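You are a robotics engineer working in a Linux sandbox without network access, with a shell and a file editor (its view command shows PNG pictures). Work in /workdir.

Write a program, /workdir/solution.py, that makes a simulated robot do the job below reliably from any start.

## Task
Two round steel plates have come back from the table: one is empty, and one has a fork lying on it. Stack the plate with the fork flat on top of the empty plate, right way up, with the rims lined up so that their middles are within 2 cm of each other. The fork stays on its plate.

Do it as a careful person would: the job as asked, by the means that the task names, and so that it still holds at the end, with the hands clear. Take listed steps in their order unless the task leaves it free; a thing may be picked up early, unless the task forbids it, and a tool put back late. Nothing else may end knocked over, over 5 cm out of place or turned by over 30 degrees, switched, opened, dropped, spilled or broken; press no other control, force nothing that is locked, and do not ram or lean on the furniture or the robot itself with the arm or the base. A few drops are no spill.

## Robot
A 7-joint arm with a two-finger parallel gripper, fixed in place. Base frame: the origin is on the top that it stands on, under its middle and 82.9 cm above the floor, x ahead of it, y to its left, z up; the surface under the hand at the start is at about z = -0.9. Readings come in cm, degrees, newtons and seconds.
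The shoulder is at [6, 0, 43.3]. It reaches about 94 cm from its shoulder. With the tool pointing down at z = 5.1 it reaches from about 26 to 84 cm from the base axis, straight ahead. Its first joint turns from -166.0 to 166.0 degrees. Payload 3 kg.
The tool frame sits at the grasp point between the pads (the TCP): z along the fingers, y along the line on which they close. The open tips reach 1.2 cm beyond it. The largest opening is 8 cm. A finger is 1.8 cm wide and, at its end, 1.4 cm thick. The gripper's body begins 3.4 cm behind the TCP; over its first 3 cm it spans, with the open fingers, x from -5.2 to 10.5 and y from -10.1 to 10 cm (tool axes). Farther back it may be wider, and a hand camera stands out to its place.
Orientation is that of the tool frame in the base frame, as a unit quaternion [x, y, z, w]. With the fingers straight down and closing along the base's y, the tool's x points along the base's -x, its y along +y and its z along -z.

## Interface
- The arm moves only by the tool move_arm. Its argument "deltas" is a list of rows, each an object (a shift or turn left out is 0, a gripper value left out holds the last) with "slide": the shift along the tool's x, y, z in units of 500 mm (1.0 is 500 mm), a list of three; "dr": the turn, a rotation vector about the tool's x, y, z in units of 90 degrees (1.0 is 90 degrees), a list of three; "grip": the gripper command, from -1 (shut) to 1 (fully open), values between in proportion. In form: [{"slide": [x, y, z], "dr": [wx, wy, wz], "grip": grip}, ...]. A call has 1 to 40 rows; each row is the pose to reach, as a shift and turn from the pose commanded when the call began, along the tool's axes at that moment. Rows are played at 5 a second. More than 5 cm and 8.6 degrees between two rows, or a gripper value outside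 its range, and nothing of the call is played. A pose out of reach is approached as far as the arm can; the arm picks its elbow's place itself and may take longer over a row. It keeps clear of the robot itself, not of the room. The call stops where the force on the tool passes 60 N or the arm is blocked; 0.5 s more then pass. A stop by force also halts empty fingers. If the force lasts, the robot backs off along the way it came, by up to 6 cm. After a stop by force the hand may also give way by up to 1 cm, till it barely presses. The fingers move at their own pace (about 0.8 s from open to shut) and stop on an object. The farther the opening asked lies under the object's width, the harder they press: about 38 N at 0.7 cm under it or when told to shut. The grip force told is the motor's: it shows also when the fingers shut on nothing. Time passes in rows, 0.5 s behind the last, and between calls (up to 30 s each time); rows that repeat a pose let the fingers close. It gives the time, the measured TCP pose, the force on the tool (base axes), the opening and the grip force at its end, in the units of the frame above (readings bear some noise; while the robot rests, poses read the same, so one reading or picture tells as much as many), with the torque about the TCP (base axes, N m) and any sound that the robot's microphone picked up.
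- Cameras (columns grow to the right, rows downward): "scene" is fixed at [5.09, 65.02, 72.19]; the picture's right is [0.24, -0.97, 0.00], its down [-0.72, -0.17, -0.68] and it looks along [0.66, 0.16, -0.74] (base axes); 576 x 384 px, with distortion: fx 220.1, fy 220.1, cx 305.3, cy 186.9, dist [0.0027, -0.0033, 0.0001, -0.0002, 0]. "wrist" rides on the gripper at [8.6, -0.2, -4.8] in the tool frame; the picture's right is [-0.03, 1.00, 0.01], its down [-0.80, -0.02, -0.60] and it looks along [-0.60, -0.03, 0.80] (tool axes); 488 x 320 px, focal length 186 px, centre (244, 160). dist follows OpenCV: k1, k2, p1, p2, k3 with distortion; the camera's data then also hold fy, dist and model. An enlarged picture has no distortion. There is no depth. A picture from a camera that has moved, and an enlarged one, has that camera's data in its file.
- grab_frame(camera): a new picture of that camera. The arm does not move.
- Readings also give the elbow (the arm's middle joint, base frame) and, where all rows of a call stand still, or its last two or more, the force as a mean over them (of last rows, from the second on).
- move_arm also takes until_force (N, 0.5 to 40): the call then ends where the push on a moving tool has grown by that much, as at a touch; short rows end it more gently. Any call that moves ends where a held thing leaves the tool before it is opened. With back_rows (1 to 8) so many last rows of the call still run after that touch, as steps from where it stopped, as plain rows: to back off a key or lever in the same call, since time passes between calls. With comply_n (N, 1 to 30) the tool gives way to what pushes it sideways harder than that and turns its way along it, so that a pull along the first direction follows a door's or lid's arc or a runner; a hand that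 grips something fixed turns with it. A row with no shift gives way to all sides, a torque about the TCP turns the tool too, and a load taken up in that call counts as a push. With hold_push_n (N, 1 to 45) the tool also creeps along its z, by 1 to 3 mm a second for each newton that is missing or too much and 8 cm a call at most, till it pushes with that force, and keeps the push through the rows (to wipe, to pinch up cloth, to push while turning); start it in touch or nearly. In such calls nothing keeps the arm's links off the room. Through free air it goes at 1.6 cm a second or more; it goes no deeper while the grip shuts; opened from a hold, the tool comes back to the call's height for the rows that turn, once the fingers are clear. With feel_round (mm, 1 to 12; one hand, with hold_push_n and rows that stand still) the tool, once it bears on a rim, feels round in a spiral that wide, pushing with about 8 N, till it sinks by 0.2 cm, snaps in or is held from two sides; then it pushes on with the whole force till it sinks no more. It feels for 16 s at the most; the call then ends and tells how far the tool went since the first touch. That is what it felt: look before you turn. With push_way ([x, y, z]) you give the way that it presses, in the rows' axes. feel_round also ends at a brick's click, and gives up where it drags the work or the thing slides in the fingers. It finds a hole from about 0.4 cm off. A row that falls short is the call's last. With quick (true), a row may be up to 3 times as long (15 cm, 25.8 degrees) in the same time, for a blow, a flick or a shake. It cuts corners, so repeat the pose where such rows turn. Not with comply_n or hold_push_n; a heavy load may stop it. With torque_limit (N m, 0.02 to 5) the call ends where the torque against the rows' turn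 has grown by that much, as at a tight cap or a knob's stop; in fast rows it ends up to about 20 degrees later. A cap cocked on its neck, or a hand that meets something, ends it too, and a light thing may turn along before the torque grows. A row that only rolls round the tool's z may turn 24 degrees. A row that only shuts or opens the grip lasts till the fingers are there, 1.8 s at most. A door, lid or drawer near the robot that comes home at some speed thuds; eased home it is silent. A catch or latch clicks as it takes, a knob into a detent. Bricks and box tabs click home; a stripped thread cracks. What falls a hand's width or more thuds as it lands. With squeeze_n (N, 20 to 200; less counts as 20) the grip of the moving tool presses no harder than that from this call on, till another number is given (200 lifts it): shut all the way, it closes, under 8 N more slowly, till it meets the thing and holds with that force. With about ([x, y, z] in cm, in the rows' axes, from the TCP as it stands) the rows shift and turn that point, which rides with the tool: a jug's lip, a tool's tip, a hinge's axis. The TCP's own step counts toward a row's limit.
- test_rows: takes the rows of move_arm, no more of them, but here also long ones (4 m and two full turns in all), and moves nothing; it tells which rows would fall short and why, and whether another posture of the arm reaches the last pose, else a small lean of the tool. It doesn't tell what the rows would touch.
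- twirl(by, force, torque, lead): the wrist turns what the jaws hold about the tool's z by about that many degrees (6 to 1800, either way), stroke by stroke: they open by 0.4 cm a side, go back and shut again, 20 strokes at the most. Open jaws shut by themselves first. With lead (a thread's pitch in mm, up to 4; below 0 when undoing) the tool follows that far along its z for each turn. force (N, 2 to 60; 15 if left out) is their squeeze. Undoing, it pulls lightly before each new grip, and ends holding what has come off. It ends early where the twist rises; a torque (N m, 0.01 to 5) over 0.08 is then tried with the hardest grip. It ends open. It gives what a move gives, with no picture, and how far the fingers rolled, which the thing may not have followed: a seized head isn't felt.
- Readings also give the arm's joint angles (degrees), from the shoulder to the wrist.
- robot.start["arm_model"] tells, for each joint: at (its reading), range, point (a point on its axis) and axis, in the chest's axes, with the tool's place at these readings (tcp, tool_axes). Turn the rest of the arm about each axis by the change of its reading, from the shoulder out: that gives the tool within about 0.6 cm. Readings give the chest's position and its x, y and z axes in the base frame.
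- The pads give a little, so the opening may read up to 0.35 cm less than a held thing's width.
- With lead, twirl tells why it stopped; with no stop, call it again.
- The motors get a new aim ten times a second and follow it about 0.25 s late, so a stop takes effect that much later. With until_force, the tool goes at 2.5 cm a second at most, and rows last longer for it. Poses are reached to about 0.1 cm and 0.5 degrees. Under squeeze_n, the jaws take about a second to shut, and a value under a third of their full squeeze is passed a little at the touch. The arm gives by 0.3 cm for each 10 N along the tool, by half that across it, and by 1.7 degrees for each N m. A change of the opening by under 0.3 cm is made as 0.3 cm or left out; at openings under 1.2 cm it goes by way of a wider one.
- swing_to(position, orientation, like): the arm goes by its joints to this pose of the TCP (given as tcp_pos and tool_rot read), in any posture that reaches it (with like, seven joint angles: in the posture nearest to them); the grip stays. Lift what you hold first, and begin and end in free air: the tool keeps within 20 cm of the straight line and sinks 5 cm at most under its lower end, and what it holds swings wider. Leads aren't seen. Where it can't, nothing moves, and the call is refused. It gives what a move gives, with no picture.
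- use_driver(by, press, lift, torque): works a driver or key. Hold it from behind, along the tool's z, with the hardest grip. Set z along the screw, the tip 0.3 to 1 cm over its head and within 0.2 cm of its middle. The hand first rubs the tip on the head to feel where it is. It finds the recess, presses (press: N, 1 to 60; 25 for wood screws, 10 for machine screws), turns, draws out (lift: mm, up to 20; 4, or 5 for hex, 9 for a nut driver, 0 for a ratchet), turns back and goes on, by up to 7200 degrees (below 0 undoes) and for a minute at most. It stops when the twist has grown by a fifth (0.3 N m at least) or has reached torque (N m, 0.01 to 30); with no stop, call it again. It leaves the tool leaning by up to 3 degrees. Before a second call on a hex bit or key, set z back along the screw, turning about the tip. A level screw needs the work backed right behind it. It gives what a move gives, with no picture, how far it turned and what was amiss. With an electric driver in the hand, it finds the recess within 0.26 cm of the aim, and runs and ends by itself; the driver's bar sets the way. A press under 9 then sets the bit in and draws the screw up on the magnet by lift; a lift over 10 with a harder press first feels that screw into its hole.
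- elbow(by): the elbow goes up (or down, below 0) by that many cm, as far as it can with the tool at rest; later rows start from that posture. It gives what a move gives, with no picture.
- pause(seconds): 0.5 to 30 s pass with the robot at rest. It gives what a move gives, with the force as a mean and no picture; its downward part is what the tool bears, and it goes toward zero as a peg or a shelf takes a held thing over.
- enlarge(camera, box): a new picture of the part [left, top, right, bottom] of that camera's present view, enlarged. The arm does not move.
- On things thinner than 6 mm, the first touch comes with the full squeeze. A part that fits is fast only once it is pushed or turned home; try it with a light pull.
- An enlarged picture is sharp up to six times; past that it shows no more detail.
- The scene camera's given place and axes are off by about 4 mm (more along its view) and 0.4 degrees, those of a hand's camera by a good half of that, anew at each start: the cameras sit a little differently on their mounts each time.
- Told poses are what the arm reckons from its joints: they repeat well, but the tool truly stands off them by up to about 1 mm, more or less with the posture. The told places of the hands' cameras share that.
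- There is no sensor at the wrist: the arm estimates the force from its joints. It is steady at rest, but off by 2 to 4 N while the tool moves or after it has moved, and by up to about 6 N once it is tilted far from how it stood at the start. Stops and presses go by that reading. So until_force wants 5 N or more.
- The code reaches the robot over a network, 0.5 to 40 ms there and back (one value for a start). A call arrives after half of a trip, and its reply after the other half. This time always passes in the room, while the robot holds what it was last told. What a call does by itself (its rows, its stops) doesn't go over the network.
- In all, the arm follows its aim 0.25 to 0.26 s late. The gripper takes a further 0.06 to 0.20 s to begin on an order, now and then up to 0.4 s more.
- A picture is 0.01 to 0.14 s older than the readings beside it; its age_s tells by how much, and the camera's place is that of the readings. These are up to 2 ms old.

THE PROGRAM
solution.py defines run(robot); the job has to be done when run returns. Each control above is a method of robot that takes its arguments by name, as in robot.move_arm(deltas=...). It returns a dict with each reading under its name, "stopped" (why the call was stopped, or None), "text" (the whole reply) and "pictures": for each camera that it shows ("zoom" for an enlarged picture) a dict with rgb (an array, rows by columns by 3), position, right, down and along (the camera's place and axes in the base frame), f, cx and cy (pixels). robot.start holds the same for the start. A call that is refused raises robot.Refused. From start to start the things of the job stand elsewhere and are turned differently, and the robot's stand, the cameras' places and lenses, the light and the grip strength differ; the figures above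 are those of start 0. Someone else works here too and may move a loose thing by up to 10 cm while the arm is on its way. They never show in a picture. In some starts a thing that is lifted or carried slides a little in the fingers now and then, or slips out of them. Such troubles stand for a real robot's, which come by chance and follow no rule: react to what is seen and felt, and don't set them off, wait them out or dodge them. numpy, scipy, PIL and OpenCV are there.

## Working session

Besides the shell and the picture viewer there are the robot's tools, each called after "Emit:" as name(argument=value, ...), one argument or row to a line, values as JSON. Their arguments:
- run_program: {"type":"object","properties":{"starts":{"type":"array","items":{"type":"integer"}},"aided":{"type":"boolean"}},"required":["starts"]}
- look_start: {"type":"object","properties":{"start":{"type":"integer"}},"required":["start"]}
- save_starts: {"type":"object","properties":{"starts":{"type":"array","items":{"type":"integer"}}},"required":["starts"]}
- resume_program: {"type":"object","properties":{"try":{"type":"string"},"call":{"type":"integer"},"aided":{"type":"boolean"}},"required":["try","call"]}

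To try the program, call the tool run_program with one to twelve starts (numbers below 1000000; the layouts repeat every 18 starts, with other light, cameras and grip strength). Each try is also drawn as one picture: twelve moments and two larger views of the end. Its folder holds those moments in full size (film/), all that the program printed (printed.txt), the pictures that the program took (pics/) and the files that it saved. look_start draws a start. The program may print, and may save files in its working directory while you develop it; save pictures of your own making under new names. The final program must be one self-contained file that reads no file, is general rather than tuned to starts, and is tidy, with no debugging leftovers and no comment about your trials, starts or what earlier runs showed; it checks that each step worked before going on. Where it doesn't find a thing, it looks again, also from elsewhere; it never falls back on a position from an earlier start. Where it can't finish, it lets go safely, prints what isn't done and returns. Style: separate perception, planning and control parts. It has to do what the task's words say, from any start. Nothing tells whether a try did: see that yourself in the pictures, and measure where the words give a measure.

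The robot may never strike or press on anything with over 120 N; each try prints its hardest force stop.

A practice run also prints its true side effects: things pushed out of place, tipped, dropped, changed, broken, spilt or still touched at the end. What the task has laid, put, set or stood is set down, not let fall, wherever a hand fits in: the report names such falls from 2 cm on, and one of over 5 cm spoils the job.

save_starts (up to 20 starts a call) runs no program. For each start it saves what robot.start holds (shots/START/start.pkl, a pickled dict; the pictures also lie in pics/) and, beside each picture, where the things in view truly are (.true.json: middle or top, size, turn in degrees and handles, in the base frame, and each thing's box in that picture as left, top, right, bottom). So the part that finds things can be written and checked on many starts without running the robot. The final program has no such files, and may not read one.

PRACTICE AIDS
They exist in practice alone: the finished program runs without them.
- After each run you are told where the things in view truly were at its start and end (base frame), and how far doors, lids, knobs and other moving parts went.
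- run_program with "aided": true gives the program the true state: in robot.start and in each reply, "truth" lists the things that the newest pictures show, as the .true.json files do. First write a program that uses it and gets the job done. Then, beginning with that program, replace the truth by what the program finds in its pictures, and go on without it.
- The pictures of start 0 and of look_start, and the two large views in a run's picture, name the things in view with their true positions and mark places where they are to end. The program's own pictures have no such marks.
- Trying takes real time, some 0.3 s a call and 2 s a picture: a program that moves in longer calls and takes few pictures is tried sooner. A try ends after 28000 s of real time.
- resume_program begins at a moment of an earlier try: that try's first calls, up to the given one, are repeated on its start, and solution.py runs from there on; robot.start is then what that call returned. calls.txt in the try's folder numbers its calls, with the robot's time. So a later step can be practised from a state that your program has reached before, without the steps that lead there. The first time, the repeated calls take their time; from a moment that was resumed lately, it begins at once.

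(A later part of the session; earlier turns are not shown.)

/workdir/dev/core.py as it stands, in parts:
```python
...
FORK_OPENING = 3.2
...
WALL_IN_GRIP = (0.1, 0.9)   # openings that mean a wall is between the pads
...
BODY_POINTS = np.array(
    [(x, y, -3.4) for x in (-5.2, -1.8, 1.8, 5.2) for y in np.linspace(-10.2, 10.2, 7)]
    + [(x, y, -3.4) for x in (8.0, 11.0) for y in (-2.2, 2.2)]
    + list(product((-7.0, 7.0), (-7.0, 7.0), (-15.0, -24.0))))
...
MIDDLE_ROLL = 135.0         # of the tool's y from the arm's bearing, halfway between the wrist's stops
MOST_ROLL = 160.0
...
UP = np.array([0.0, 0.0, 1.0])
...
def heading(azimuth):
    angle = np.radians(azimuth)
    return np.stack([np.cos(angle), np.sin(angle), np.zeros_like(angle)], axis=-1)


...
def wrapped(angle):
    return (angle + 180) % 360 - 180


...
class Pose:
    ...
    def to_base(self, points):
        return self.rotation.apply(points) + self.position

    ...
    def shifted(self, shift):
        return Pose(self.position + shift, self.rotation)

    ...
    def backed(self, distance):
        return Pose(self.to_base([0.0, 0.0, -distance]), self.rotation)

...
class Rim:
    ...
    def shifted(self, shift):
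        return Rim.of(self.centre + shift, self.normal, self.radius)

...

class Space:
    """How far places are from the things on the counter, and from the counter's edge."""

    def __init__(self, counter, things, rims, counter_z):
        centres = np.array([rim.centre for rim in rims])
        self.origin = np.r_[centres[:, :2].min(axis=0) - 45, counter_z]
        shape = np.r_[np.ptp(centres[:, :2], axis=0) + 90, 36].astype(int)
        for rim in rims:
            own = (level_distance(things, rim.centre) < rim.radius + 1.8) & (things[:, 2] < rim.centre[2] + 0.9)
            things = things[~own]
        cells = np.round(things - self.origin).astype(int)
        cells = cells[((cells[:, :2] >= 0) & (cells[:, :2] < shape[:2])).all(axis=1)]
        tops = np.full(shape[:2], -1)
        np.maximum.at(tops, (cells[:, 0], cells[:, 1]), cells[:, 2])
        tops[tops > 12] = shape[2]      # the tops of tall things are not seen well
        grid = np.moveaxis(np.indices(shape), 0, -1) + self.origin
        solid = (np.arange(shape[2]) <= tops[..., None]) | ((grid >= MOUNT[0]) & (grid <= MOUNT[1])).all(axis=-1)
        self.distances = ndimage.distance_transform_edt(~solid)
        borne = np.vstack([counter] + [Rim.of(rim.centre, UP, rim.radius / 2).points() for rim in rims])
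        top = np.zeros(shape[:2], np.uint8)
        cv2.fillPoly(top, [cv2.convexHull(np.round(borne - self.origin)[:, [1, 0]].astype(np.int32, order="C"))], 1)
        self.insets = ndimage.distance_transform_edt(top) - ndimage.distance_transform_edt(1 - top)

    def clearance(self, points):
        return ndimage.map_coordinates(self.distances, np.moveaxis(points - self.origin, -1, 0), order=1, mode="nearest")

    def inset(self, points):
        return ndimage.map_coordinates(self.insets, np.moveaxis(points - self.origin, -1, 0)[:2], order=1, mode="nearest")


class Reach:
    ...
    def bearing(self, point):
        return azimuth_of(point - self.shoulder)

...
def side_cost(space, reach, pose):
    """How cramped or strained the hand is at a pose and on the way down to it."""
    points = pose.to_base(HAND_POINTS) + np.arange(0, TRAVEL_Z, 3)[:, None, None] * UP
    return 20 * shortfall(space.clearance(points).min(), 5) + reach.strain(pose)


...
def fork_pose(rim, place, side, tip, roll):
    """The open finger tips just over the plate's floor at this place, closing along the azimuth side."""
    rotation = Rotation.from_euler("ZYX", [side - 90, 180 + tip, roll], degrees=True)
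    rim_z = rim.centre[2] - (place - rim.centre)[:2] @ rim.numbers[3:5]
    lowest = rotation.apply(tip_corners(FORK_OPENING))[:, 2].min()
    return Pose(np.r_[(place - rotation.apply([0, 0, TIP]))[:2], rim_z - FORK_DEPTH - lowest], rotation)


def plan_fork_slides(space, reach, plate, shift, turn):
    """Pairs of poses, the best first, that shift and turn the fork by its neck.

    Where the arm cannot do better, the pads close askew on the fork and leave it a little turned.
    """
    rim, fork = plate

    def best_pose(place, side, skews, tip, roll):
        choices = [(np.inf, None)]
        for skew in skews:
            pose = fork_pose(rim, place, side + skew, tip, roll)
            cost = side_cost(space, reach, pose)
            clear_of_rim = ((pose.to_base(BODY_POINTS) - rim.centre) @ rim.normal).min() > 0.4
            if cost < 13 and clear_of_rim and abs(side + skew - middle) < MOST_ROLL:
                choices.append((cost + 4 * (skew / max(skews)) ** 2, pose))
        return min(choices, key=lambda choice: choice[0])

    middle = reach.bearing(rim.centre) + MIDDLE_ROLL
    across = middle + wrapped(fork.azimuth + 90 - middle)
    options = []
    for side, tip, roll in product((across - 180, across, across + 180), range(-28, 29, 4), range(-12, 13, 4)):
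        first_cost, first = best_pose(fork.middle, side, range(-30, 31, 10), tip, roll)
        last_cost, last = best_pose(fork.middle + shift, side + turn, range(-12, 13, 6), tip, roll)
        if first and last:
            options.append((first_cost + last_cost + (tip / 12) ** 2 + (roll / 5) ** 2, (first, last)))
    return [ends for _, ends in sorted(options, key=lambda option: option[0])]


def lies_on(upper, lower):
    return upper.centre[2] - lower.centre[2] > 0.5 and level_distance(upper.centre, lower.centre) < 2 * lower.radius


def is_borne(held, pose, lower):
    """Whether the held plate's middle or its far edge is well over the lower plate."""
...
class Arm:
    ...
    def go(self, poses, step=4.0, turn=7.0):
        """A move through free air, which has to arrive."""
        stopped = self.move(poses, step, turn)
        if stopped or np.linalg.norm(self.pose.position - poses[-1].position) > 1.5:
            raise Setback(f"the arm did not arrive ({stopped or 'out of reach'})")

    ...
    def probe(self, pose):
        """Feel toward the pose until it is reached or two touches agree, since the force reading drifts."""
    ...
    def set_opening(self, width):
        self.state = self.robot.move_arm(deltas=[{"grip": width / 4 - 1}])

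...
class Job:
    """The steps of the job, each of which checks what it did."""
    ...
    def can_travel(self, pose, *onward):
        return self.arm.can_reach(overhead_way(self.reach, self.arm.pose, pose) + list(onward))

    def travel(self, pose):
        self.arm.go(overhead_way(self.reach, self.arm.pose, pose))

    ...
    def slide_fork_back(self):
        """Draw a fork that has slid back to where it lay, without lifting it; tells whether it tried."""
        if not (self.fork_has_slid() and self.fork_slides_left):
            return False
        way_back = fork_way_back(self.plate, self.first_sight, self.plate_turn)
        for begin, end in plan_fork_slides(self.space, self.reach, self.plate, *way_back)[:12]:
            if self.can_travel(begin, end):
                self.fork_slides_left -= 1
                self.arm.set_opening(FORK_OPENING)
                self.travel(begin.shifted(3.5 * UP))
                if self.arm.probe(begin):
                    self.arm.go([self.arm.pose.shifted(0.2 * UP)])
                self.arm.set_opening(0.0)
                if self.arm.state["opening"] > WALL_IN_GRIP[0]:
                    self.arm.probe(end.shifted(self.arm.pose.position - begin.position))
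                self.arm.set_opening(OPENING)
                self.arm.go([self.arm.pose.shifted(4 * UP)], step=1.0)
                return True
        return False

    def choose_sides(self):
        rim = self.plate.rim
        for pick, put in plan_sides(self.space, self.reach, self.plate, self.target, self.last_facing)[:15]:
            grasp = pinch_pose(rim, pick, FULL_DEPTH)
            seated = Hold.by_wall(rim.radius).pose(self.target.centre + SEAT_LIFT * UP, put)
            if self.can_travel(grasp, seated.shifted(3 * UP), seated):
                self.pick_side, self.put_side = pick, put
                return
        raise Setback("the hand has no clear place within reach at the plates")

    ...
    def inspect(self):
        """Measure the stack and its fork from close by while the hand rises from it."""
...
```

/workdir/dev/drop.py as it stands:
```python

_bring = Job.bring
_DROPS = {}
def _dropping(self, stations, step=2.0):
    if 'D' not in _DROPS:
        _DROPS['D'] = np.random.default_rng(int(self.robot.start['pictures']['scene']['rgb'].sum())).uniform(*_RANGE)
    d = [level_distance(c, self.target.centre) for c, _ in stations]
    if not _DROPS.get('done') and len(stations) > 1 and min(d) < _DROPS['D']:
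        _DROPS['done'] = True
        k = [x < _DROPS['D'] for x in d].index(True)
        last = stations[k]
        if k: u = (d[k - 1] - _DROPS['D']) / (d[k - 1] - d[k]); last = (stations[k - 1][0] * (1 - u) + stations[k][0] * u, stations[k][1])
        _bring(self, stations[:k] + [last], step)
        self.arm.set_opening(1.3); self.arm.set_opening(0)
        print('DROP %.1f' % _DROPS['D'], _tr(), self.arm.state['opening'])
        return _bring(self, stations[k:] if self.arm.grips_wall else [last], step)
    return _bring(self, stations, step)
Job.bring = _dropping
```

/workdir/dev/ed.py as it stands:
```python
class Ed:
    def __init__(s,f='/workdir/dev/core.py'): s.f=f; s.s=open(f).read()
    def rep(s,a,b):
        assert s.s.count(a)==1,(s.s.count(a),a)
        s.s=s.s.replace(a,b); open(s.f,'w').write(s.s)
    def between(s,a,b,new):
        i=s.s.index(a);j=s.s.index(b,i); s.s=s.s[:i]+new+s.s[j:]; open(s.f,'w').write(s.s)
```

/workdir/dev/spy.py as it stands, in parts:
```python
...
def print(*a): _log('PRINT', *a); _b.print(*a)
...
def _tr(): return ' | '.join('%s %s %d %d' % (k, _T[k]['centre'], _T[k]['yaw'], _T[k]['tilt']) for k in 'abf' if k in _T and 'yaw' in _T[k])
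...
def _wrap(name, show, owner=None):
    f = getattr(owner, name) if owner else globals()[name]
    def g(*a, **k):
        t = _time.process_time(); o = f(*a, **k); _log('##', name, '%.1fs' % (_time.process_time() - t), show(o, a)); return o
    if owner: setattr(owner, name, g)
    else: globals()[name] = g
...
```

Emit:
run_program(
  starts=[44,118,10,5,30],
  aided=true,
)

```text
start 44: the program ran to its end; ended at 238 s after 141 calls; force stops 0; side effects: none; picture: runs/027_start44/film.png
truly, at the start (base frame, cm): steel plate middle [38.2, 32.1, 0.4], turned -136.0 degrees; steel plate middle [77.2, 41.1, 0.4], turned -113.0 degrees; rice tin lid middle [55.0, -10.4, 8.6], turned -178.0 degrees; tea pan middle [54.5, 7.2, 4.0], turned -135.0 degrees; rice tin middle [55.0, -10.4, 4.1], turned -178.0 degrees; rice cooker lid middle [79.6, 2.2, 16.9], turned -136.0 degrees; rice cooker heat dial middle [72.0, 10.1, 4.3], turned to 210.0 degrees (shut 210.0, open 0.0); tea strainer middle [47.2, 18.5, 1.5], turned -136.0 degrees; rice cooker middle [79.7, 2.2, 6.7], turned -136.0 degrees; lump of jaggery middle [42.8, -11.3, 0.8], turned -119.0 degrees; steel tumbler middle [32.6, 7.4, 3.7], turned -96.0 degrees; lump of jaggery middle [44.4, -14.7, 0.7], turned -121.0 degrees; rice cooker plug middle [80.3, -17.9, 20.1], turned -136.0 degrees; jaggery bowl middle [41.8, -13.8, 0.9], turned -133.0 degrees; small tea tin lid middle [63.6, -21.3, 4.1], turned -159.0 degrees; steel tumbler middle [30.9, -3.5, 3.7], turned -136.0 degrees
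truly, at the end (base frame, cm): steel plate middle [78.3, 42.6, 2.1], turned -179.0 degrees; steel plate middle [78.3, 42.6, 0.4], turned -104.0 degrees; fork middle [77.1, 41.6, 2.3], turned 175.0 degrees; small steel bowl middle [58.2, 30.4, 1.1], turned -107.0 degrees; sponge middle [74.7, 70.6, 0.7]; blender speed dial middle [93.1, 28.6, 7.6], turned to 0.0 degrees (shut 0.0, open 120.0); top left drawer unit drawer middle [61.1, 37.1, -13.8], slid to 0.0 (shut 0.0, open 47.5); dish cloth middle [97.5, 63.4, -0.8], its own corners [[98.0, 80.0, -0.8], [81.3, 64.6, -0.7], [96.8, 47.6, -0.8], [113.4, 63.0, -0.8]], 100% lying open; kitchen spray bottle middle [105.8, 47.5, 10.3], turned 178.0 degrees; blender jug middle [97.8, 20.2, 24.4], turned -136.0 degrees; tea strainer middle [47.2, 18.5, 1.5], turned -136.0 degrees
truly, parts that move: rice cooker heat dial turns from 210 (shut) to 0 (open) degrees: 210 at the start, 210 to 210 on the way, 210 at the end; blender speed dial turns from 0 (shut) to 120 (open) degrees: 0 at the start, 0 to 0 on the way, 0 at the end; top left drawer unit drawer slides from 0 (shut) to 475 (open) mm: 0 at the start, 0 to 0 on the way, 0 at the end; second left drawer unit drawer slides from 0 (shut) to 475 (open) mm: 0 at the start, 0 to 0 on the way, 0 at the end
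DROP 17.0 a [64.5, 52.0, 2.1] -136 10 | b [77.2, 41.1, 0.4] -113 0 | f [60.7, 57.5, 1.4] -150 8 0.0
Setback: the plate slipped out of the fingers.
Setback: the plate slipped out of the fingers.
The plates are stacked: middles 0.1 cm apart, tilt 0.1 degrees.
TRUE [0.  0.  1.7] tilt 0 fork [-1.2 -1.   0.2]

start 118: the program ran to its end; ended at 198 s after 128 calls; force stops 0; side effects: none; picture: runs/027_start118/film.png
truly, at the start (base frame, cm): steel plate middle [33.1, 35.0, 1.1], turned -132.0 degrees; steel plate middle [75.2, 49.9, 1.1], turned -44.0 degrees; rice tin lid middle [55.4, -2.9, 9.4], turned -175.0 degrees; rice tin middle [55.4, -2.9, 4.9], turned -175.0 degrees; lump of jaggery middle [44.0, -8.9, 1.6], turned -173.0 degrees; lump of jaggery middle [40.7, -6.9, 1.6], turned -162.0 degrees; red gas valve middle [54.9, -29.0, 19.7], turned to 0.0 degrees (shut 90.0, open 0.0); jaggery bowl middle [41.4, -9.5, 1.7], turned 172.0 degrees; lump of jaggery middle [42.1, -12.1, 1.5], turned -175.0 degrees; lump of jaggery middle [38.8, -10.1, 1.8], turned -175.0 degrees; tea pan middle [49.9, 11.8, 4.8], turned -132.0 degrees; steel tumbler middle [28.3, -1.1, 4.5], turned -132.0 degrees; rice cooker plug middle [78.7, -12.0, 20.9], turned -132.0 degrees; steel tumbler middle [32.4, 10.6, 4.5], turned -113.0 degrees; rice cooker lid middle [76.5, 8.1, 17.6], turned -132.0 degrees; small tea tin lid middle [68.0, -15.2, 4.9], turned -146.0 degrees
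truly, at the end (base frame, cm): steel plate middle [75.4, 50.0, 2.8], turned -100.0 degrees; steel plate middle [75.3, 49.9, 1.1], turned -43.0 degrees; fork middle [74.4, 49.7, 3.0], turned -99.0 degrees; small steel bowl middle [58.0, 33.0, 1.9], turned -130.0 degrees; blender speed dial middle [88.1, 35.3, 8.4], turned to 0.0 degrees (shut 0.0, open 120.0); kitchen spray bottle middle [97.6, 51.9, 11.1], turned -171.0 degrees; sponge middle [67.9, 82.9, 1.5]; top left drawer unit drawer middle [55.5, 41.6, -13.0], slid to 0.0 (shut 0.0, open 47.5); blender jug middle [93.3, 27.3, 25.2], turned -132.0 degrees; dish cloth middle [90.0, 70.3, 0.0], its own corners [[89.3, 86.9, 0.0], [73.8, 70.4, 0.1], [90.4, 54.6, 0.0], [105.9, 71.1, 0.0]], 100% lying open; tea pan middle [49.9, 11.8, 4.8], turned -132.0 degrees; blender middle [95.0, 29.1, 7.4], turned -132.0 degrees; tea strainer middle [43.0, 22.0, 2.3], turned -132.0 degrees
truly, parts that move: red gas valve turns from 90 (shut) to 0 (open) degrees: 0 at the start, 0 to 0 on the way, 0 at the end; rice cooker heat dial turns from 210 (shut) to 0 (open) degrees: 210 at the start, 210 to 210 on the way, 210 at the end; blender speed dial turns from 0 (shut) to 120 (open) degrees: 0 at the start, 0 to 0 on the way, 0 at the end; top left drawer unit drawer slides from 0 (shut) to 475 (open) mm: 0 at the start, 0 to 0 on the way, 0 at the end; second left drawer unit drawer slides from 0 (shut) to 475 (open) mm: 0 at the start, 0 to 0 on the way, 0 at the end; top sink unit drawer slides from 0 (shut) to 475 (open) mm: 0 at the start, 0 to 0 on the way, 0 at the end
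Setback: the plate sags in the fingers.
DROP 14.2 a [61.0, 51.7, 3.2] -127 12 | b [75.2, 49.9, 1.1] -43 0 | f [60.4, 51.8, 3.3] -127 12 0.0
Setback: the plate slipped out of the fingers.
The plates are stacked: middles 0.0 cm apart, tilt 1.5 degrees.
TRUE [0.1 0.1 1.7] tilt 2 fork [-1.  -0.3  0.2]

start 10: the program ran to its end; ended at 135 s after 90 calls; force stops 0; side effects: fork was pushed out of place; picture: runs/027_start10/film.png
truly, at the start (base frame, cm): steel plate middle [33.1, 35.0, 1.1], turned -132.0 degrees; steel plate middle [75.2, 49.9, 1.1], turned -44.0 degrees; fork middle [33.1, 35.0, 1.4], turned -132.0 degrees; steel tumbler middle [32.4, 10.6, 4.5], turned -113.0 degrees; tea strainer middle [43.0, 22.0, 2.3], turned -132.0 degrees
truly, at the end (base frame, cm): steel plate middle [75.4, 49.9, 2.8], turned -107.0 degrees; steel plate middle [75.3, 49.9, 1.1], turned -43.0 degrees; fork middle [69.4, 50.4, 3.0], turned -96.0 degrees; small steel bowl middle [58.0, 33.0, 1.9], turned -130.0 degrees; blender speed dial middle [88.1, 35.3, 8.4], turned to 0.0 degrees (shut 0.0, open 120.0); kitchen spray bottle middle [97.6, 51.9, 11.1], turned -171.0 degrees; sponge middle [67.9, 82.9, 1.5]; dish cloth middle [90.0, 70.3, 0.0], its own corners [[89.3, 86.9, 0.0], [73.8, 70.4, 0.1], [90.4, 54.6, 0.0], [105.9, 71.1, 0.0]], 100% lying open; tea strainer middle [43.0, 22.0, 2.3], turned -132.0 degrees; blender middle [95.0, 29.1, 7.4], turned -132.0 degrees
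truly, parts that move: rice cooker heat dial turns from 210 (shut) to 0 (open) degrees: 210 at the start, 210 to 210 on the way, 210 at the end; blender speed dial turns from 0 (shut) to 120 (open) degrees: 0 at the start, 0 to 0 on the way, 0 at the end
DROP 15.3 a [57.4, 54.7, 2.7] -130 9 | b [75.2, 49.9, 1.1] -44 0 | f [52.2, 57.6, 2.0] -120 9 0.0
Setback: the plate slipped out of the fingers.
The plates are stacked: middles 0.0 cm apart, tilt 0.6 degrees.
The fork is on its plate, but no longer lies as it did.
TRUE [0.1 0.  1.7] tilt 1 fork [-6.   0.5  0.2]

start 5: the program ran to its end; ended at 207 s after 137 calls; force stops 0; side effects: none; picture: runs/027_start5/film.png
truly, at the start (base frame, cm): steel plate middle [30.8, 30.3, 0.5], turned -135.0 degrees; steel plate middle [68.2, 38.2, 0.5], turned 140.0 degrees; tea pan middle [50.0, 4.2, 4.1], turned -127.0 degrees; tea strainer middle [39.9, 16.8, 1.5], turned -135.0 degrees; small steel bowl middle [52.0, 26.0, 1.2], turned -135.0 degrees; rice cooker heat dial middle [64.8, 8.8, 4.4], turned to 210.0 degrees (shut 210.0, open 0.0); rice cooker lid middle [72.6, 1.0, 17.0], turned -135.0 degrees; steel tumbler middle [30.7, 3.2, 3.8], turned -147.0 degrees; rice cooker middle [72.6, 1.0, 6.8], turned -135.0 degrees; fork middle [30.8, 30.3, 0.7], turned -135.0 degrees; rice tin lid middle [47.8, -15.9, 8.7], turned -175.0 degrees; rice tin middle [47.8, -15.9, 4.2], turned -175.0 degrees; steel tumbler middle [24.7, -7.2, 3.8], turned -130.0 degrees; lump of jaggery middle [34.9, -14.3, 0.8], turned -121.0 degrees; rice cooker plug middle [73.6, -19.2, 20.2], turned -135.0 degrees; lump of jaggery middle [36.3, -17.8, 0.7], turned -123.0 degrees
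truly, at the end (base frame, cm): steel plate middle [67.8, 37.6, 2.2], turned 111.0 degrees; steel plate middle [67.8, 37.6, 0.5], turned 130.0 degrees; fork middle [67.3, 38.6, 2.4], turned 114.0 degrees; small steel bowl middle [52.0, 26.0, 1.2], turned -135.0 degrees; top left drawer unit drawer middle [53.5, 35.6, -13.7], slid to 0.0 (shut 0.0, open 47.5); blender speed dial middle [85.7, 27.5, 7.7], turned to 0.0 degrees (shut 0.0, open 120.0); tea strainer middle [39.9, 16.8, 1.5], turned -135.0 degrees; tea pan middle [50.0, 4.2, 4.1], turned -127.0 degrees; sponge middle [68.8, 70.7, 0.8]; blender jug middle [90.5, 19.2, 24.5], turned -135.0 degrees; blender lid middle [92.2, 20.9, 35.4], turned -135.0 degrees
truly, parts that move: rice cooker heat dial turns from 210 (shut) to 0 (open) degrees: 210 at the start, 210 to 210 on the way, 210 at the end; blender speed dial turns from 0 (shut) to 120 (open) degrees: 0 at the start, 0 to 0 on the way, 0 at the end; blender drive turns from 0 (shut) to 180 (open) degrees: -0 at the start, -0 to -0 on the way, -0 at the end; top left drawer unit drawer slides from 0 (shut) to 475 (open) mm: 0 at the start, 0 to 0 on the way, 0 at the end; second left drawer unit drawer slides from 0 (shut) to 475 (open) mm: 0 at the start, 0 to 0 on the way, 0 at the end; top sink unit drawer slides from 0 (shut) to 475 (open) mm: 0 at the start, 0 to 0 on the way, 0 at the end; kitchen spray bottle trigger turns from 0 (shut) to 20 (open) degrees: -0 at the start, -0 to -0 on the way, -0 at the end
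DROP 4.2 a [66.5, 41.6, 2.7] -134 4 | b [68.1, 38.2, 0.5] 140 0 | f [69.2, 38.0, 2.6] -132 4 0.23
SLID a [67.7, 38.1, 2.2] -131 3 | b [67.8, 37.9, 0.5] 142 0 | f [70.6, 34.5, 2.2] -130 3
Setback: the plate does not lie flat and centred.
SLID a [67.1, 37.7, 2.5] 111 2 | b [68.5, 37.6, 0.5] 129 0 | f [72.9, 39.0, 2.6] 103 2
The plates are stacked: middles 0.1 cm apart, tilt 1.0 degrees.
TRUE [0.  0.  1.7] tilt 1 fork [-0.5  1.   0.2]

start 30: the program ran to its end; ended at 145 s after 92 calls; force stops 0; side effects: none; picture: runs/027_start30/film.png
truly, at the start (base frame, cm): steel plate middle [32.9, 23.9, 0.6], turned -138.0 degrees; steel plate middle [75.5, 32.8, 0.6], turned -55.0 degrees; fork middle [32.9, 23.9, 0.8], turned -138.0 degrees; tea strainer middle [41.3, 9.9, 1.9], turned -138.0 degrees; small steel bowl middle [60.0, 20.6, 1.4], turned -93.0 degrees; tea pan middle [49.5, 0.4, 4.3], turned -142.0 degrees; steel tumbler middle [29.6, -3.9, 3.9], turned -138.0 degrees; top left drawer unit drawer middle [55.9, 28.0, -13.6], slid to 0.0 (shut 0.0, open 47.5); rice cooker heat dial middle [65.8, 0.6, 4.6], turned to 210.0 degrees (shut 210.0, open 0.0)
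truly, at the end (base frame, cm): steel plate middle [75.6, 33.1, 2.3], turned -156.0 degrees; steel plate middle [75.6, 33.0, 0.6], turned -55.0 degrees; blender speed dial middle [87.6, 18.1, 7.8], turned to 0.0 degrees (shut 0.0, open 120.0); blender jug middle [91.9, 9.5, 24.6], turned -138.0 degrees; fork middle [75.3, 33.1, 2.5], turned -158.0 degrees; small steel bowl middle [60.0, 20.6, 1.4], turned -93.0 degrees; blender lid middle [93.8, 11.2, 35.6], turned -138.0 degrees; rice cooker heat dial middle [65.8, 0.6, 4.6], turned to 210.0 degrees (shut 210.0, open 0.0); rice cooker lid middle [73.1, -7.7, 17.1], turned -138.0 degrees; blender middle [93.8, 11.2, 6.9], turned -138.0 degrees; tea pan middle [49.5, 0.4, 4.3], turned -142.0 degrees; rice cooker middle [73.1, -7.7, 7.0], turned -138.0 degrees; blender cord middle [95.2, -4.6, 4.9]; kitchen spray bottle middle [106.8, 28.2, 10.6], turned -158.0 degrees; top left drawer unit drawer middle [55.9, 28.0, -13.6], slid to 0.0 (shut 0.0, open 47.5); tea strainer middle [41.3, 9.9, 1.9], turned -138.0 degrees
truly, parts that move: top left drawer unit drawer slides from 0 (shut) to 475 (open) mm: 0 at the start, 0 to 0 on the way, 0 at the end; rice cooker heat dial turns from 210 (shut) to 0 (open) degrees: 210 at the start, 210 to 210 on the way, 210 at the end; blender speed dial turns from 0 (shut) to 120 (open) degrees: 0 at the start, 0 to 0 on the way, 0 at the end; second left drawer unit drawer slides from 0 (shut) to 475 (open) mm: 0 at the start, 0 to 0 on the way, 0 at the end; top sink unit drawer slides from 0 (shut) to 475 (open) mm: 0 at the start, 0 to 0 on the way, 0 at the end; blender drive turns from 0 (shut) to 180 (open) degrees: -0 at the start, -0 to -0 on the way, -0 at the end; kitchen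 spray bottle trigger turns from 0 (shut) to 20 (open) degrees: -0 at the start, -0 to -0 on the way, -0 at the end
DROP 12.5 a [69.3, 42.8, 3.1] -128 0 | b [75.5, 32.8, 0.6] -55 0 | f [69.0, 42.6, 3.3] -130 0 0.0
Setback: the plate slipped out of the fingers.
The plates are stacked: middles 0.0 cm apart, tilt 1.5 degrees.
TRUE [0.  0.1 1.7] tilt 1 fork [-0.3  0.   0.2]
```

```bash
cd /workdir/dev && python3 - <<'E'
from ed import *
e=Ed()
e.between("def plan_fork_slides(","def lies_on(",'''def plan_fork_slides(space, reach, plate, shift, turn):
    """Ways to shift and turn the fork, the best first: pinched at its neck, or pushed by both open fingers.

    Where the arm cannot do better, the fingers meet the fork askew and leave it a little turned.
    """
    rim, fork = plate
    middle = reach.bearing(rim.centre) + MIDDLE_ROLL
    across = middle + wrapped(fork.azimuth + 90 - middle)
    behind = -np.sign(shift @ heading(across)) * heading(across)

    def best_pose(place, side, most_skew, tip, roll):
        choices = [(np.inf, None)]
        for skew in np.linspace(-most_skew, most_skew, 5):
            pose = fork_pose(rim, place, side + skew, tip, roll)
            clear_of_rim = ((pose.to_base(BODY_POINTS) - rim.centre) @ rim.normal).min() > 0.4
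            if clear_of_rim and abs(side + skew - middle) < MOST_ROLL:
                choices.append((side_cost(space, reach, pose) + 4 * (skew / most_skew) ** 2, pose))
        return min(choices, key=lambda choice: choice[0])

    options = []
    for quarter, tip in product(range(-3, 4), range(-28, 29, 4)):
        side, pinch = across + 90 * quarter, quarter % 2 == 0
        first_gap, last_gap, most_skew, rolls = (0, 0, 30, range(-12, 13, 4)) if pinch else (3.2, 1.5, 8, [0])
        for roll in rolls:
            first_cost, first = best_pose(fork.middle + first_gap * behind, side, most_skew, tip, roll)
            last_cost, last = best_pose(fork.middle + shift + last_gap * behind, side + turn, 10, tip, roll)
            if max(first_cost, last_cost) < 14:
                cost = first_cost + last_cost + (tip / 12) ** 2 + (roll / 5) ** 2 + (0 if pinch else 5)
                options.append((cost, ForkSlide(first, last, pinch)))
    return [slide for _, slide in sorted(options, key=lambda option: option[0])]


''')
e.rep('''class Space:''','''ForkSlide = namedtuple("ForkSlide", "begin end pinch")


class Space:''')
e.between("        for begin, end in plan_fork_slides(","    def choose_sides(",'''        for slide in plan_fork_slides(self.space, self.reach, self.plate, *way_back)[:20]:
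            if self.can_travel(slide.begin, slide.end):
                self.fork_slides_left -= 1
                self.slide_fork(slide)
                return True
        return False

    def slide_fork(self, slide):
        self.arm.set_opening(FORK_OPENING)
        self.travel(slide.begin.shifted(3.5 * UP))
        if self.arm.probe(slide.begin):
            self.arm.go([self.arm.pose.shifted(0.2 * UP)])
        if slide.pinch:
            self.arm.set_opening(0.0)
        if self.arm.state["opening"] > WALL_IN_GRIP[0]:
            self.arm.probe(slide.end.shifted(self.arm.pose.position - slide.begin.position))
        if slide.pinch:
            self.arm.set_opening(self.arm.state["opening"] + 1.4)
        self.arm.go([self.arm.pose.backed(4.5)], step=1.0)

''')
E
cat > shove.py <<'E'

_cs = Job.check_stack
def _shoved(self):
    Job.check_stack = _cs
    self.inspect()
    rng = np.random.default_rng(int(self.robot.start['pictures']['scene']['rgb'].sum()))
    for sg in rng.permutation([-1, 1]):
        sl = [s for s in plan_fork_slides(self.space, self.reach, self.plate, sg * 4.8 * heading(self.plate.fork.azimuth + 90), 0)[:20] if self.can_travel(s.begin, s.end)]
        if sl: self.slide_fork(sl[0]); break
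    _cs(self)
Job.check_stack = _shoved
E
cat >> spy.py <<'E'
_wrap('slide_fork', lambda o, a: print('FORK', a[1].pinch, _tr()), Job)
E
cd .. && (cat dev/core.py dev/spy.py dev/drop.py; echo "_RANGE=(0.1,20)") > solution.py
```

```text
(no output)
```

Emit:
run_program(
  starts=[10],
  aided=true,
)

```text
start 10: the program ran to its end; ended at 130 s after 90 calls; force stops 0; side effects: fork was pushed out of place; picture: runs/028_start10/film.png
truly, at the start (base frame, cm): steel plate middle [33.1, 35.0, 1.1], turned -132.0 degrees; steel plate middle [75.2, 49.9, 1.1], turned -44.0 degrees; fork middle [33.1, 35.0, 1.4], turned -132.0 degrees; steel tumbler middle [32.4, 10.6, 4.5], turned -113.0 degrees; tea strainer middle [43.0, 22.0, 2.3], turned -132.0 degrees
truly, at the end (base frame, cm): steel plate middle [75.4, 50.0, 2.8], turned -112.0 degrees; steel plate middle [75.4, 50.0, 1.1], turned -43.0 degrees; fork middle [69.8, 51.3, 3.0], turned -105.0 degrees; small steel bowl middle [58.0, 33.0, 1.9], turned -130.0 degrees; blender speed dial middle [88.1, 35.3, 8.4], turned to 0.0 degrees (shut 0.0, open 120.0); sponge middle [67.9, 82.9, 1.5]; kitchen spray bottle middle [97.6, 51.9, 11.1], turned -171.0 degrees; blender jug middle [93.3, 27.3, 25.2], turned -132.0 degrees; dish cloth middle [90.0, 70.3, 0.0], its own corners [[89.3, 86.9, 0.0], [73.8, 70.4, 0.1], [90.4, 54.6, 0.0], [105.9, 71.1, 0.0]], 100% lying open; blender middle [95.0, 29.1, 7.4], turned -132.0 degrees; tea strainer middle [43.0, 22.0, 2.3], turned -132.0 degrees
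truly, parts that move: rice cooker heat dial turns from 210 (shut) to 0 (open) degrees: 210 at the start, 210 to 210 on the way, 210 at the end; blender speed dial turns from 0 (shut) to 120 (open) degrees: 0 at the start, 0 to 0 on the way, 0 at the end
DROP 15.3 a [57.2, 54.6, 2.7] -130 9 | b [75.2, 49.9, 1.1] -44 0 | f [52.3, 57.8, 2.1] -124 9 0.0
Setback: the plate slipped out of the fingers.
The plates are stacked: middles 0.0 cm apart, tilt 0.6 degrees.
The fork is on its plate, but no longer lies as it did.
TRUE [0.  0.  1.7] tilt 1 fork [-5.6  1.3  0.2]
```

```bash
cd /workdir && cat dev/core.py dev/spy.py dev/shove.py > solution.py
```

```text
(no output)
```

Emit:
run_program(
  starts=[50,54,46],
  aided=true,
)

```text
start 50: the program ran to its end; ended at 81 s after 63 calls; force stops 0; side effects: none; picture: runs/029_start50/film.png
truly, at the start (base frame, cm): steel plate middle [52.8, 5.3, 0.8], turned -174.0 degrees; steel plate middle [92.5, -6.8, 0.8], turned -4.0 degrees; fork middle [52.8, 5.3, 1.1], turned -174.0 degrees
truly, at the end (base frame, cm): steel plate middle [70.0, 16.0, 0.8], turned -133.0 degrees; steel plate middle [92.5, -6.8, 0.8], turned -4.0 degrees; fork middle [70.7, 15.9, 1.1], turned -131.0 degrees; small steel bowl middle [69.1, -5.5, 1.6], turned -145.0 degrees; tea strainer middle [51.4, -10.9, 1.9], turned -174.0 degrees; tea pan middle [51.0, -24.0, 4.5], turned 169.0 degrees; steel tumbler middle [33.7, -15.2, 4.2], turned -174.0 degrees
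truly, parts that move: rice cooker heat dial turns from 210 (shut) to 0 (open) degrees: 210 at the start, 210 to 210 on the way, 210 at the end; blender speed dial turns from 0 (shut) to 120 (open) degrees: 0 at the start, 0 to 0 on the way, 0 at the end; top left drawer unit drawer slides from 0 (shut) to 475 (open) mm: 0 at the start, 0 to 0 on the way, 0 at the end; second left drawer unit drawer slides from 0 (shut) to 475 (open) mm: 0 at the start, 0 to 0 on the way, 0 at the end
Setback: the plate slipped out of the fingers.
Setback: the arm did not arrive (out of reach).
Setback: the arm did not arrive (out of reach).
Setback: the arm did not arrive (out of reach).
Setback: the arm did not arrive (out of reach).
Setback: the arm did not arrive (out of reach).
Setback: the arm did not arrive (out of reach).
Setback: the arm did not arrive (out of reach).
Setback: the arm did not arrive (out of reach).
Setback: the arm did not arrive (out of reach).
Setback: the arm did not arrive (out of reach).
Setback: the arm did not arrive (out of reach).
Not done: the plate with the fork is not stacked flat on the empty plate.
TRUE [-22.5  22.8   0. ] tilt 0 fork [ 0.7 -0.1  0.3]

start 54: the program ran to its end; ended at 146 s after 85 calls; force stops 0; side effects: none; picture: runs/029_start54/film.png
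truly, at the start (base frame, cm): steel plate middle [33.2, 36.9, 0.3], turned -131.0 degrees; steel plate middle [72.2, 51.2, 0.3], turned -63.0 degrees; fork middle [33.2, 36.9, 0.6], turned -131.0 degrees; tea strainer middle [43.4, 24.2, 1.5], turned -131.0 degrees; steel tumbler middle [31.3, 14.3, 3.7], turned -121.0 degrees
truly, at the end (base frame, cm): steel plate middle [72.3, 51.2, 2.0], turned -132.0 degrees; steel plate middle [72.3, 51.2, 0.3], turned -64.0 degrees; fork middle [72.4, 51.9, 2.2], turned -130.0 degrees; small steel bowl middle [55.5, 36.0, 1.1], turned -117.0 degrees; sponge middle [71.0, 80.1, 0.7]; blender speed dial middle [88.2, 38.3, 7.6], turned to 0.0 degrees (shut 0.0, open 120.0); kitchen spray bottle trigger middle [100.1, 58.3, 17.1], turned to -0.0 degrees (shut 0.0, open 20.0); blender jug middle [93.6, 30.4, 24.4], turned -131.0 degrees; dish cloth middle [89.4, 73.4, -0.8], its own corners [[88.4, 90.0, -0.8], [73.2, 73.1, -0.7], [90.1, 57.7, -0.8], [105.3, 74.5, -0.8]], 100% lying open; kitchen spray bottle middle [100.0, 55.2, 10.3], turned -91.0 degrees
truly, parts that move: rice cooker heat dial turns from 210 (shut) to 0 (open) degrees: 210 at the start, 210 to 210 on the way, 210 at the end; blender speed dial turns from 0 (shut) to 120 (open) degrees: 0 at the start, 0 to 0 on the way, 0 at the end; kitchen spray bottle trigger turns from 0 (shut) to 20 (open) degrees: -0 at the start, -0 to -0 on the way, -0 at the end
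FORK True a [72.3, 51.2, 2.0] -132 1 | b [72.3, 51.2, 0.3] -64 0 | f [68.5, 54.7, 2.2] -132 1
FORK True a [72.3, 51.2, 2.0] -132 1 | b [72.3, 51.2, 0.3] -64 0 | f [72.4, 51.9, 2.2] -130 1
The plates are stacked: middles 0.1 cm apart, tilt 0.4 degrees.
TRUE [0.  0.  1.7] tilt 1 fork [0.1 0.7 0.2]

start 46: the program ran to its end; ended at 208 s after 136 calls; force stops 0; side effects: none; picture: runs/029_start46/film.png
truly, at the start (base frame, cm): steel plate middle [33.1, 35.0, 1.1], turned -132.0 degrees; steel plate middle [75.2, 49.9, 1.1], turned -44.0 degrees; rice tin lid middle [55.4, -2.9, 9.4], turned -175.0 degrees; rice tin middle [55.4, -2.9, 4.9], turned -175.0 degrees; tea pan middle [49.9, 11.8, 4.8], turned -132.0 degrees; rice cooker lid middle [76.5, 8.1, 17.6], turned -132.0 degrees; lump of jaggery middle [44.0, -8.9, 1.6], turned -173.0 degrees; lump of jaggery middle [40.7, -6.9, 1.6], turned -162.0 degrees; steel tumbler middle [32.4, 10.6, 4.5], turned -113.0 degrees; rice cooker heat dial middle [68.3, 15.4, 5.1], turned to 210.0 degrees (shut 210.0, open 0.0); jaggery bowl middle [41.4, -9.5, 1.7], turned 172.0 degrees; tea strainer middle [43.0, 22.0, 2.3], turned -132.0 degrees; lump of jaggery middle [38.8, -10.1, 1.8], turned -175.0 degrees; lump of jaggery middle [42.1, -12.1, 1.5], turned -175.0 degrees; steel tumbler middle [28.3, -1.1, 4.5], turned -132.0 degrees; rice cooker plug middle [78.7, -12.0, 20.9], turned -132.0 degrees
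truly, at the end (base frame, cm): steel plate middle [74.8, 48.5, 2.8], turned -118.0 degrees; steel plate middle [74.8, 48.5, 1.1], turned -49.0 degrees; fork middle [74.9, 48.6, 3.1], turned -120.0 degrees; small steel bowl middle [58.0, 33.0, 1.9], turned -130.0 degrees; top left drawer unit drawer middle [55.5, 41.6, -13.0], slid to 0.0 (shut 0.0, open 47.5); kitchen spray bottle middle [97.6, 51.9, 11.1], turned -171.0 degrees; sponge middle [67.9, 82.9, 1.5]; tea pan middle [49.9, 11.8, 4.8], turned -132.0 degrees; tea strainer middle [43.0, 22.0, 2.3], turned -132.0 degrees; dish cloth middle [90.0, 70.3, 0.0], its own corners [[89.3, 86.9, 0.0], [73.8, 70.4, 0.1], [90.4, 54.6, 0.0], [105.9, 71.1, 0.0]], 100% lying open; blender middle [95.0, 29.1, 7.4], turned -132.0 degrees
truly, parts that move: rice cooker heat dial turns from 210 (shut) to 0 (open) degrees: 210 at the start, 210 to 210 on the way, 210 at the end; blender speed dial turns from 0 (shut) to 120 (open) degrees: 0 at the start, 0 to 0 on the way, 0 at the end; top left drawer unit drawer slides from 0 (shut) to 475 (open) mm: 0 at the start, 0 to 0 on the way, 0 at the end; second left drawer unit drawer slides from 0 (shut) to 475 (open) mm: 0 at the start, 0 to 0 on the way, 0 at the end
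FORK True a [75.3, 50.0, 2.8] -123 2 | b [75.2, 49.9, 1.1] -44 0 | f [71.3, 52.8, 3.0] -124 2
FORK True a [75.3, 50.0, 2.8] -123 3 | b [75.2, 49.9, 1.1] -44 0 | f [75.4, 50.2, 3.1] -125 3
Setback: the plate does not lie flat and centred.
The plates are stacked: middles 0.1 cm apart, tilt 0.3 degrees.
TRUE [0.  0.  1.7] tilt 0 fork [0.1 0.1 0.3]
```

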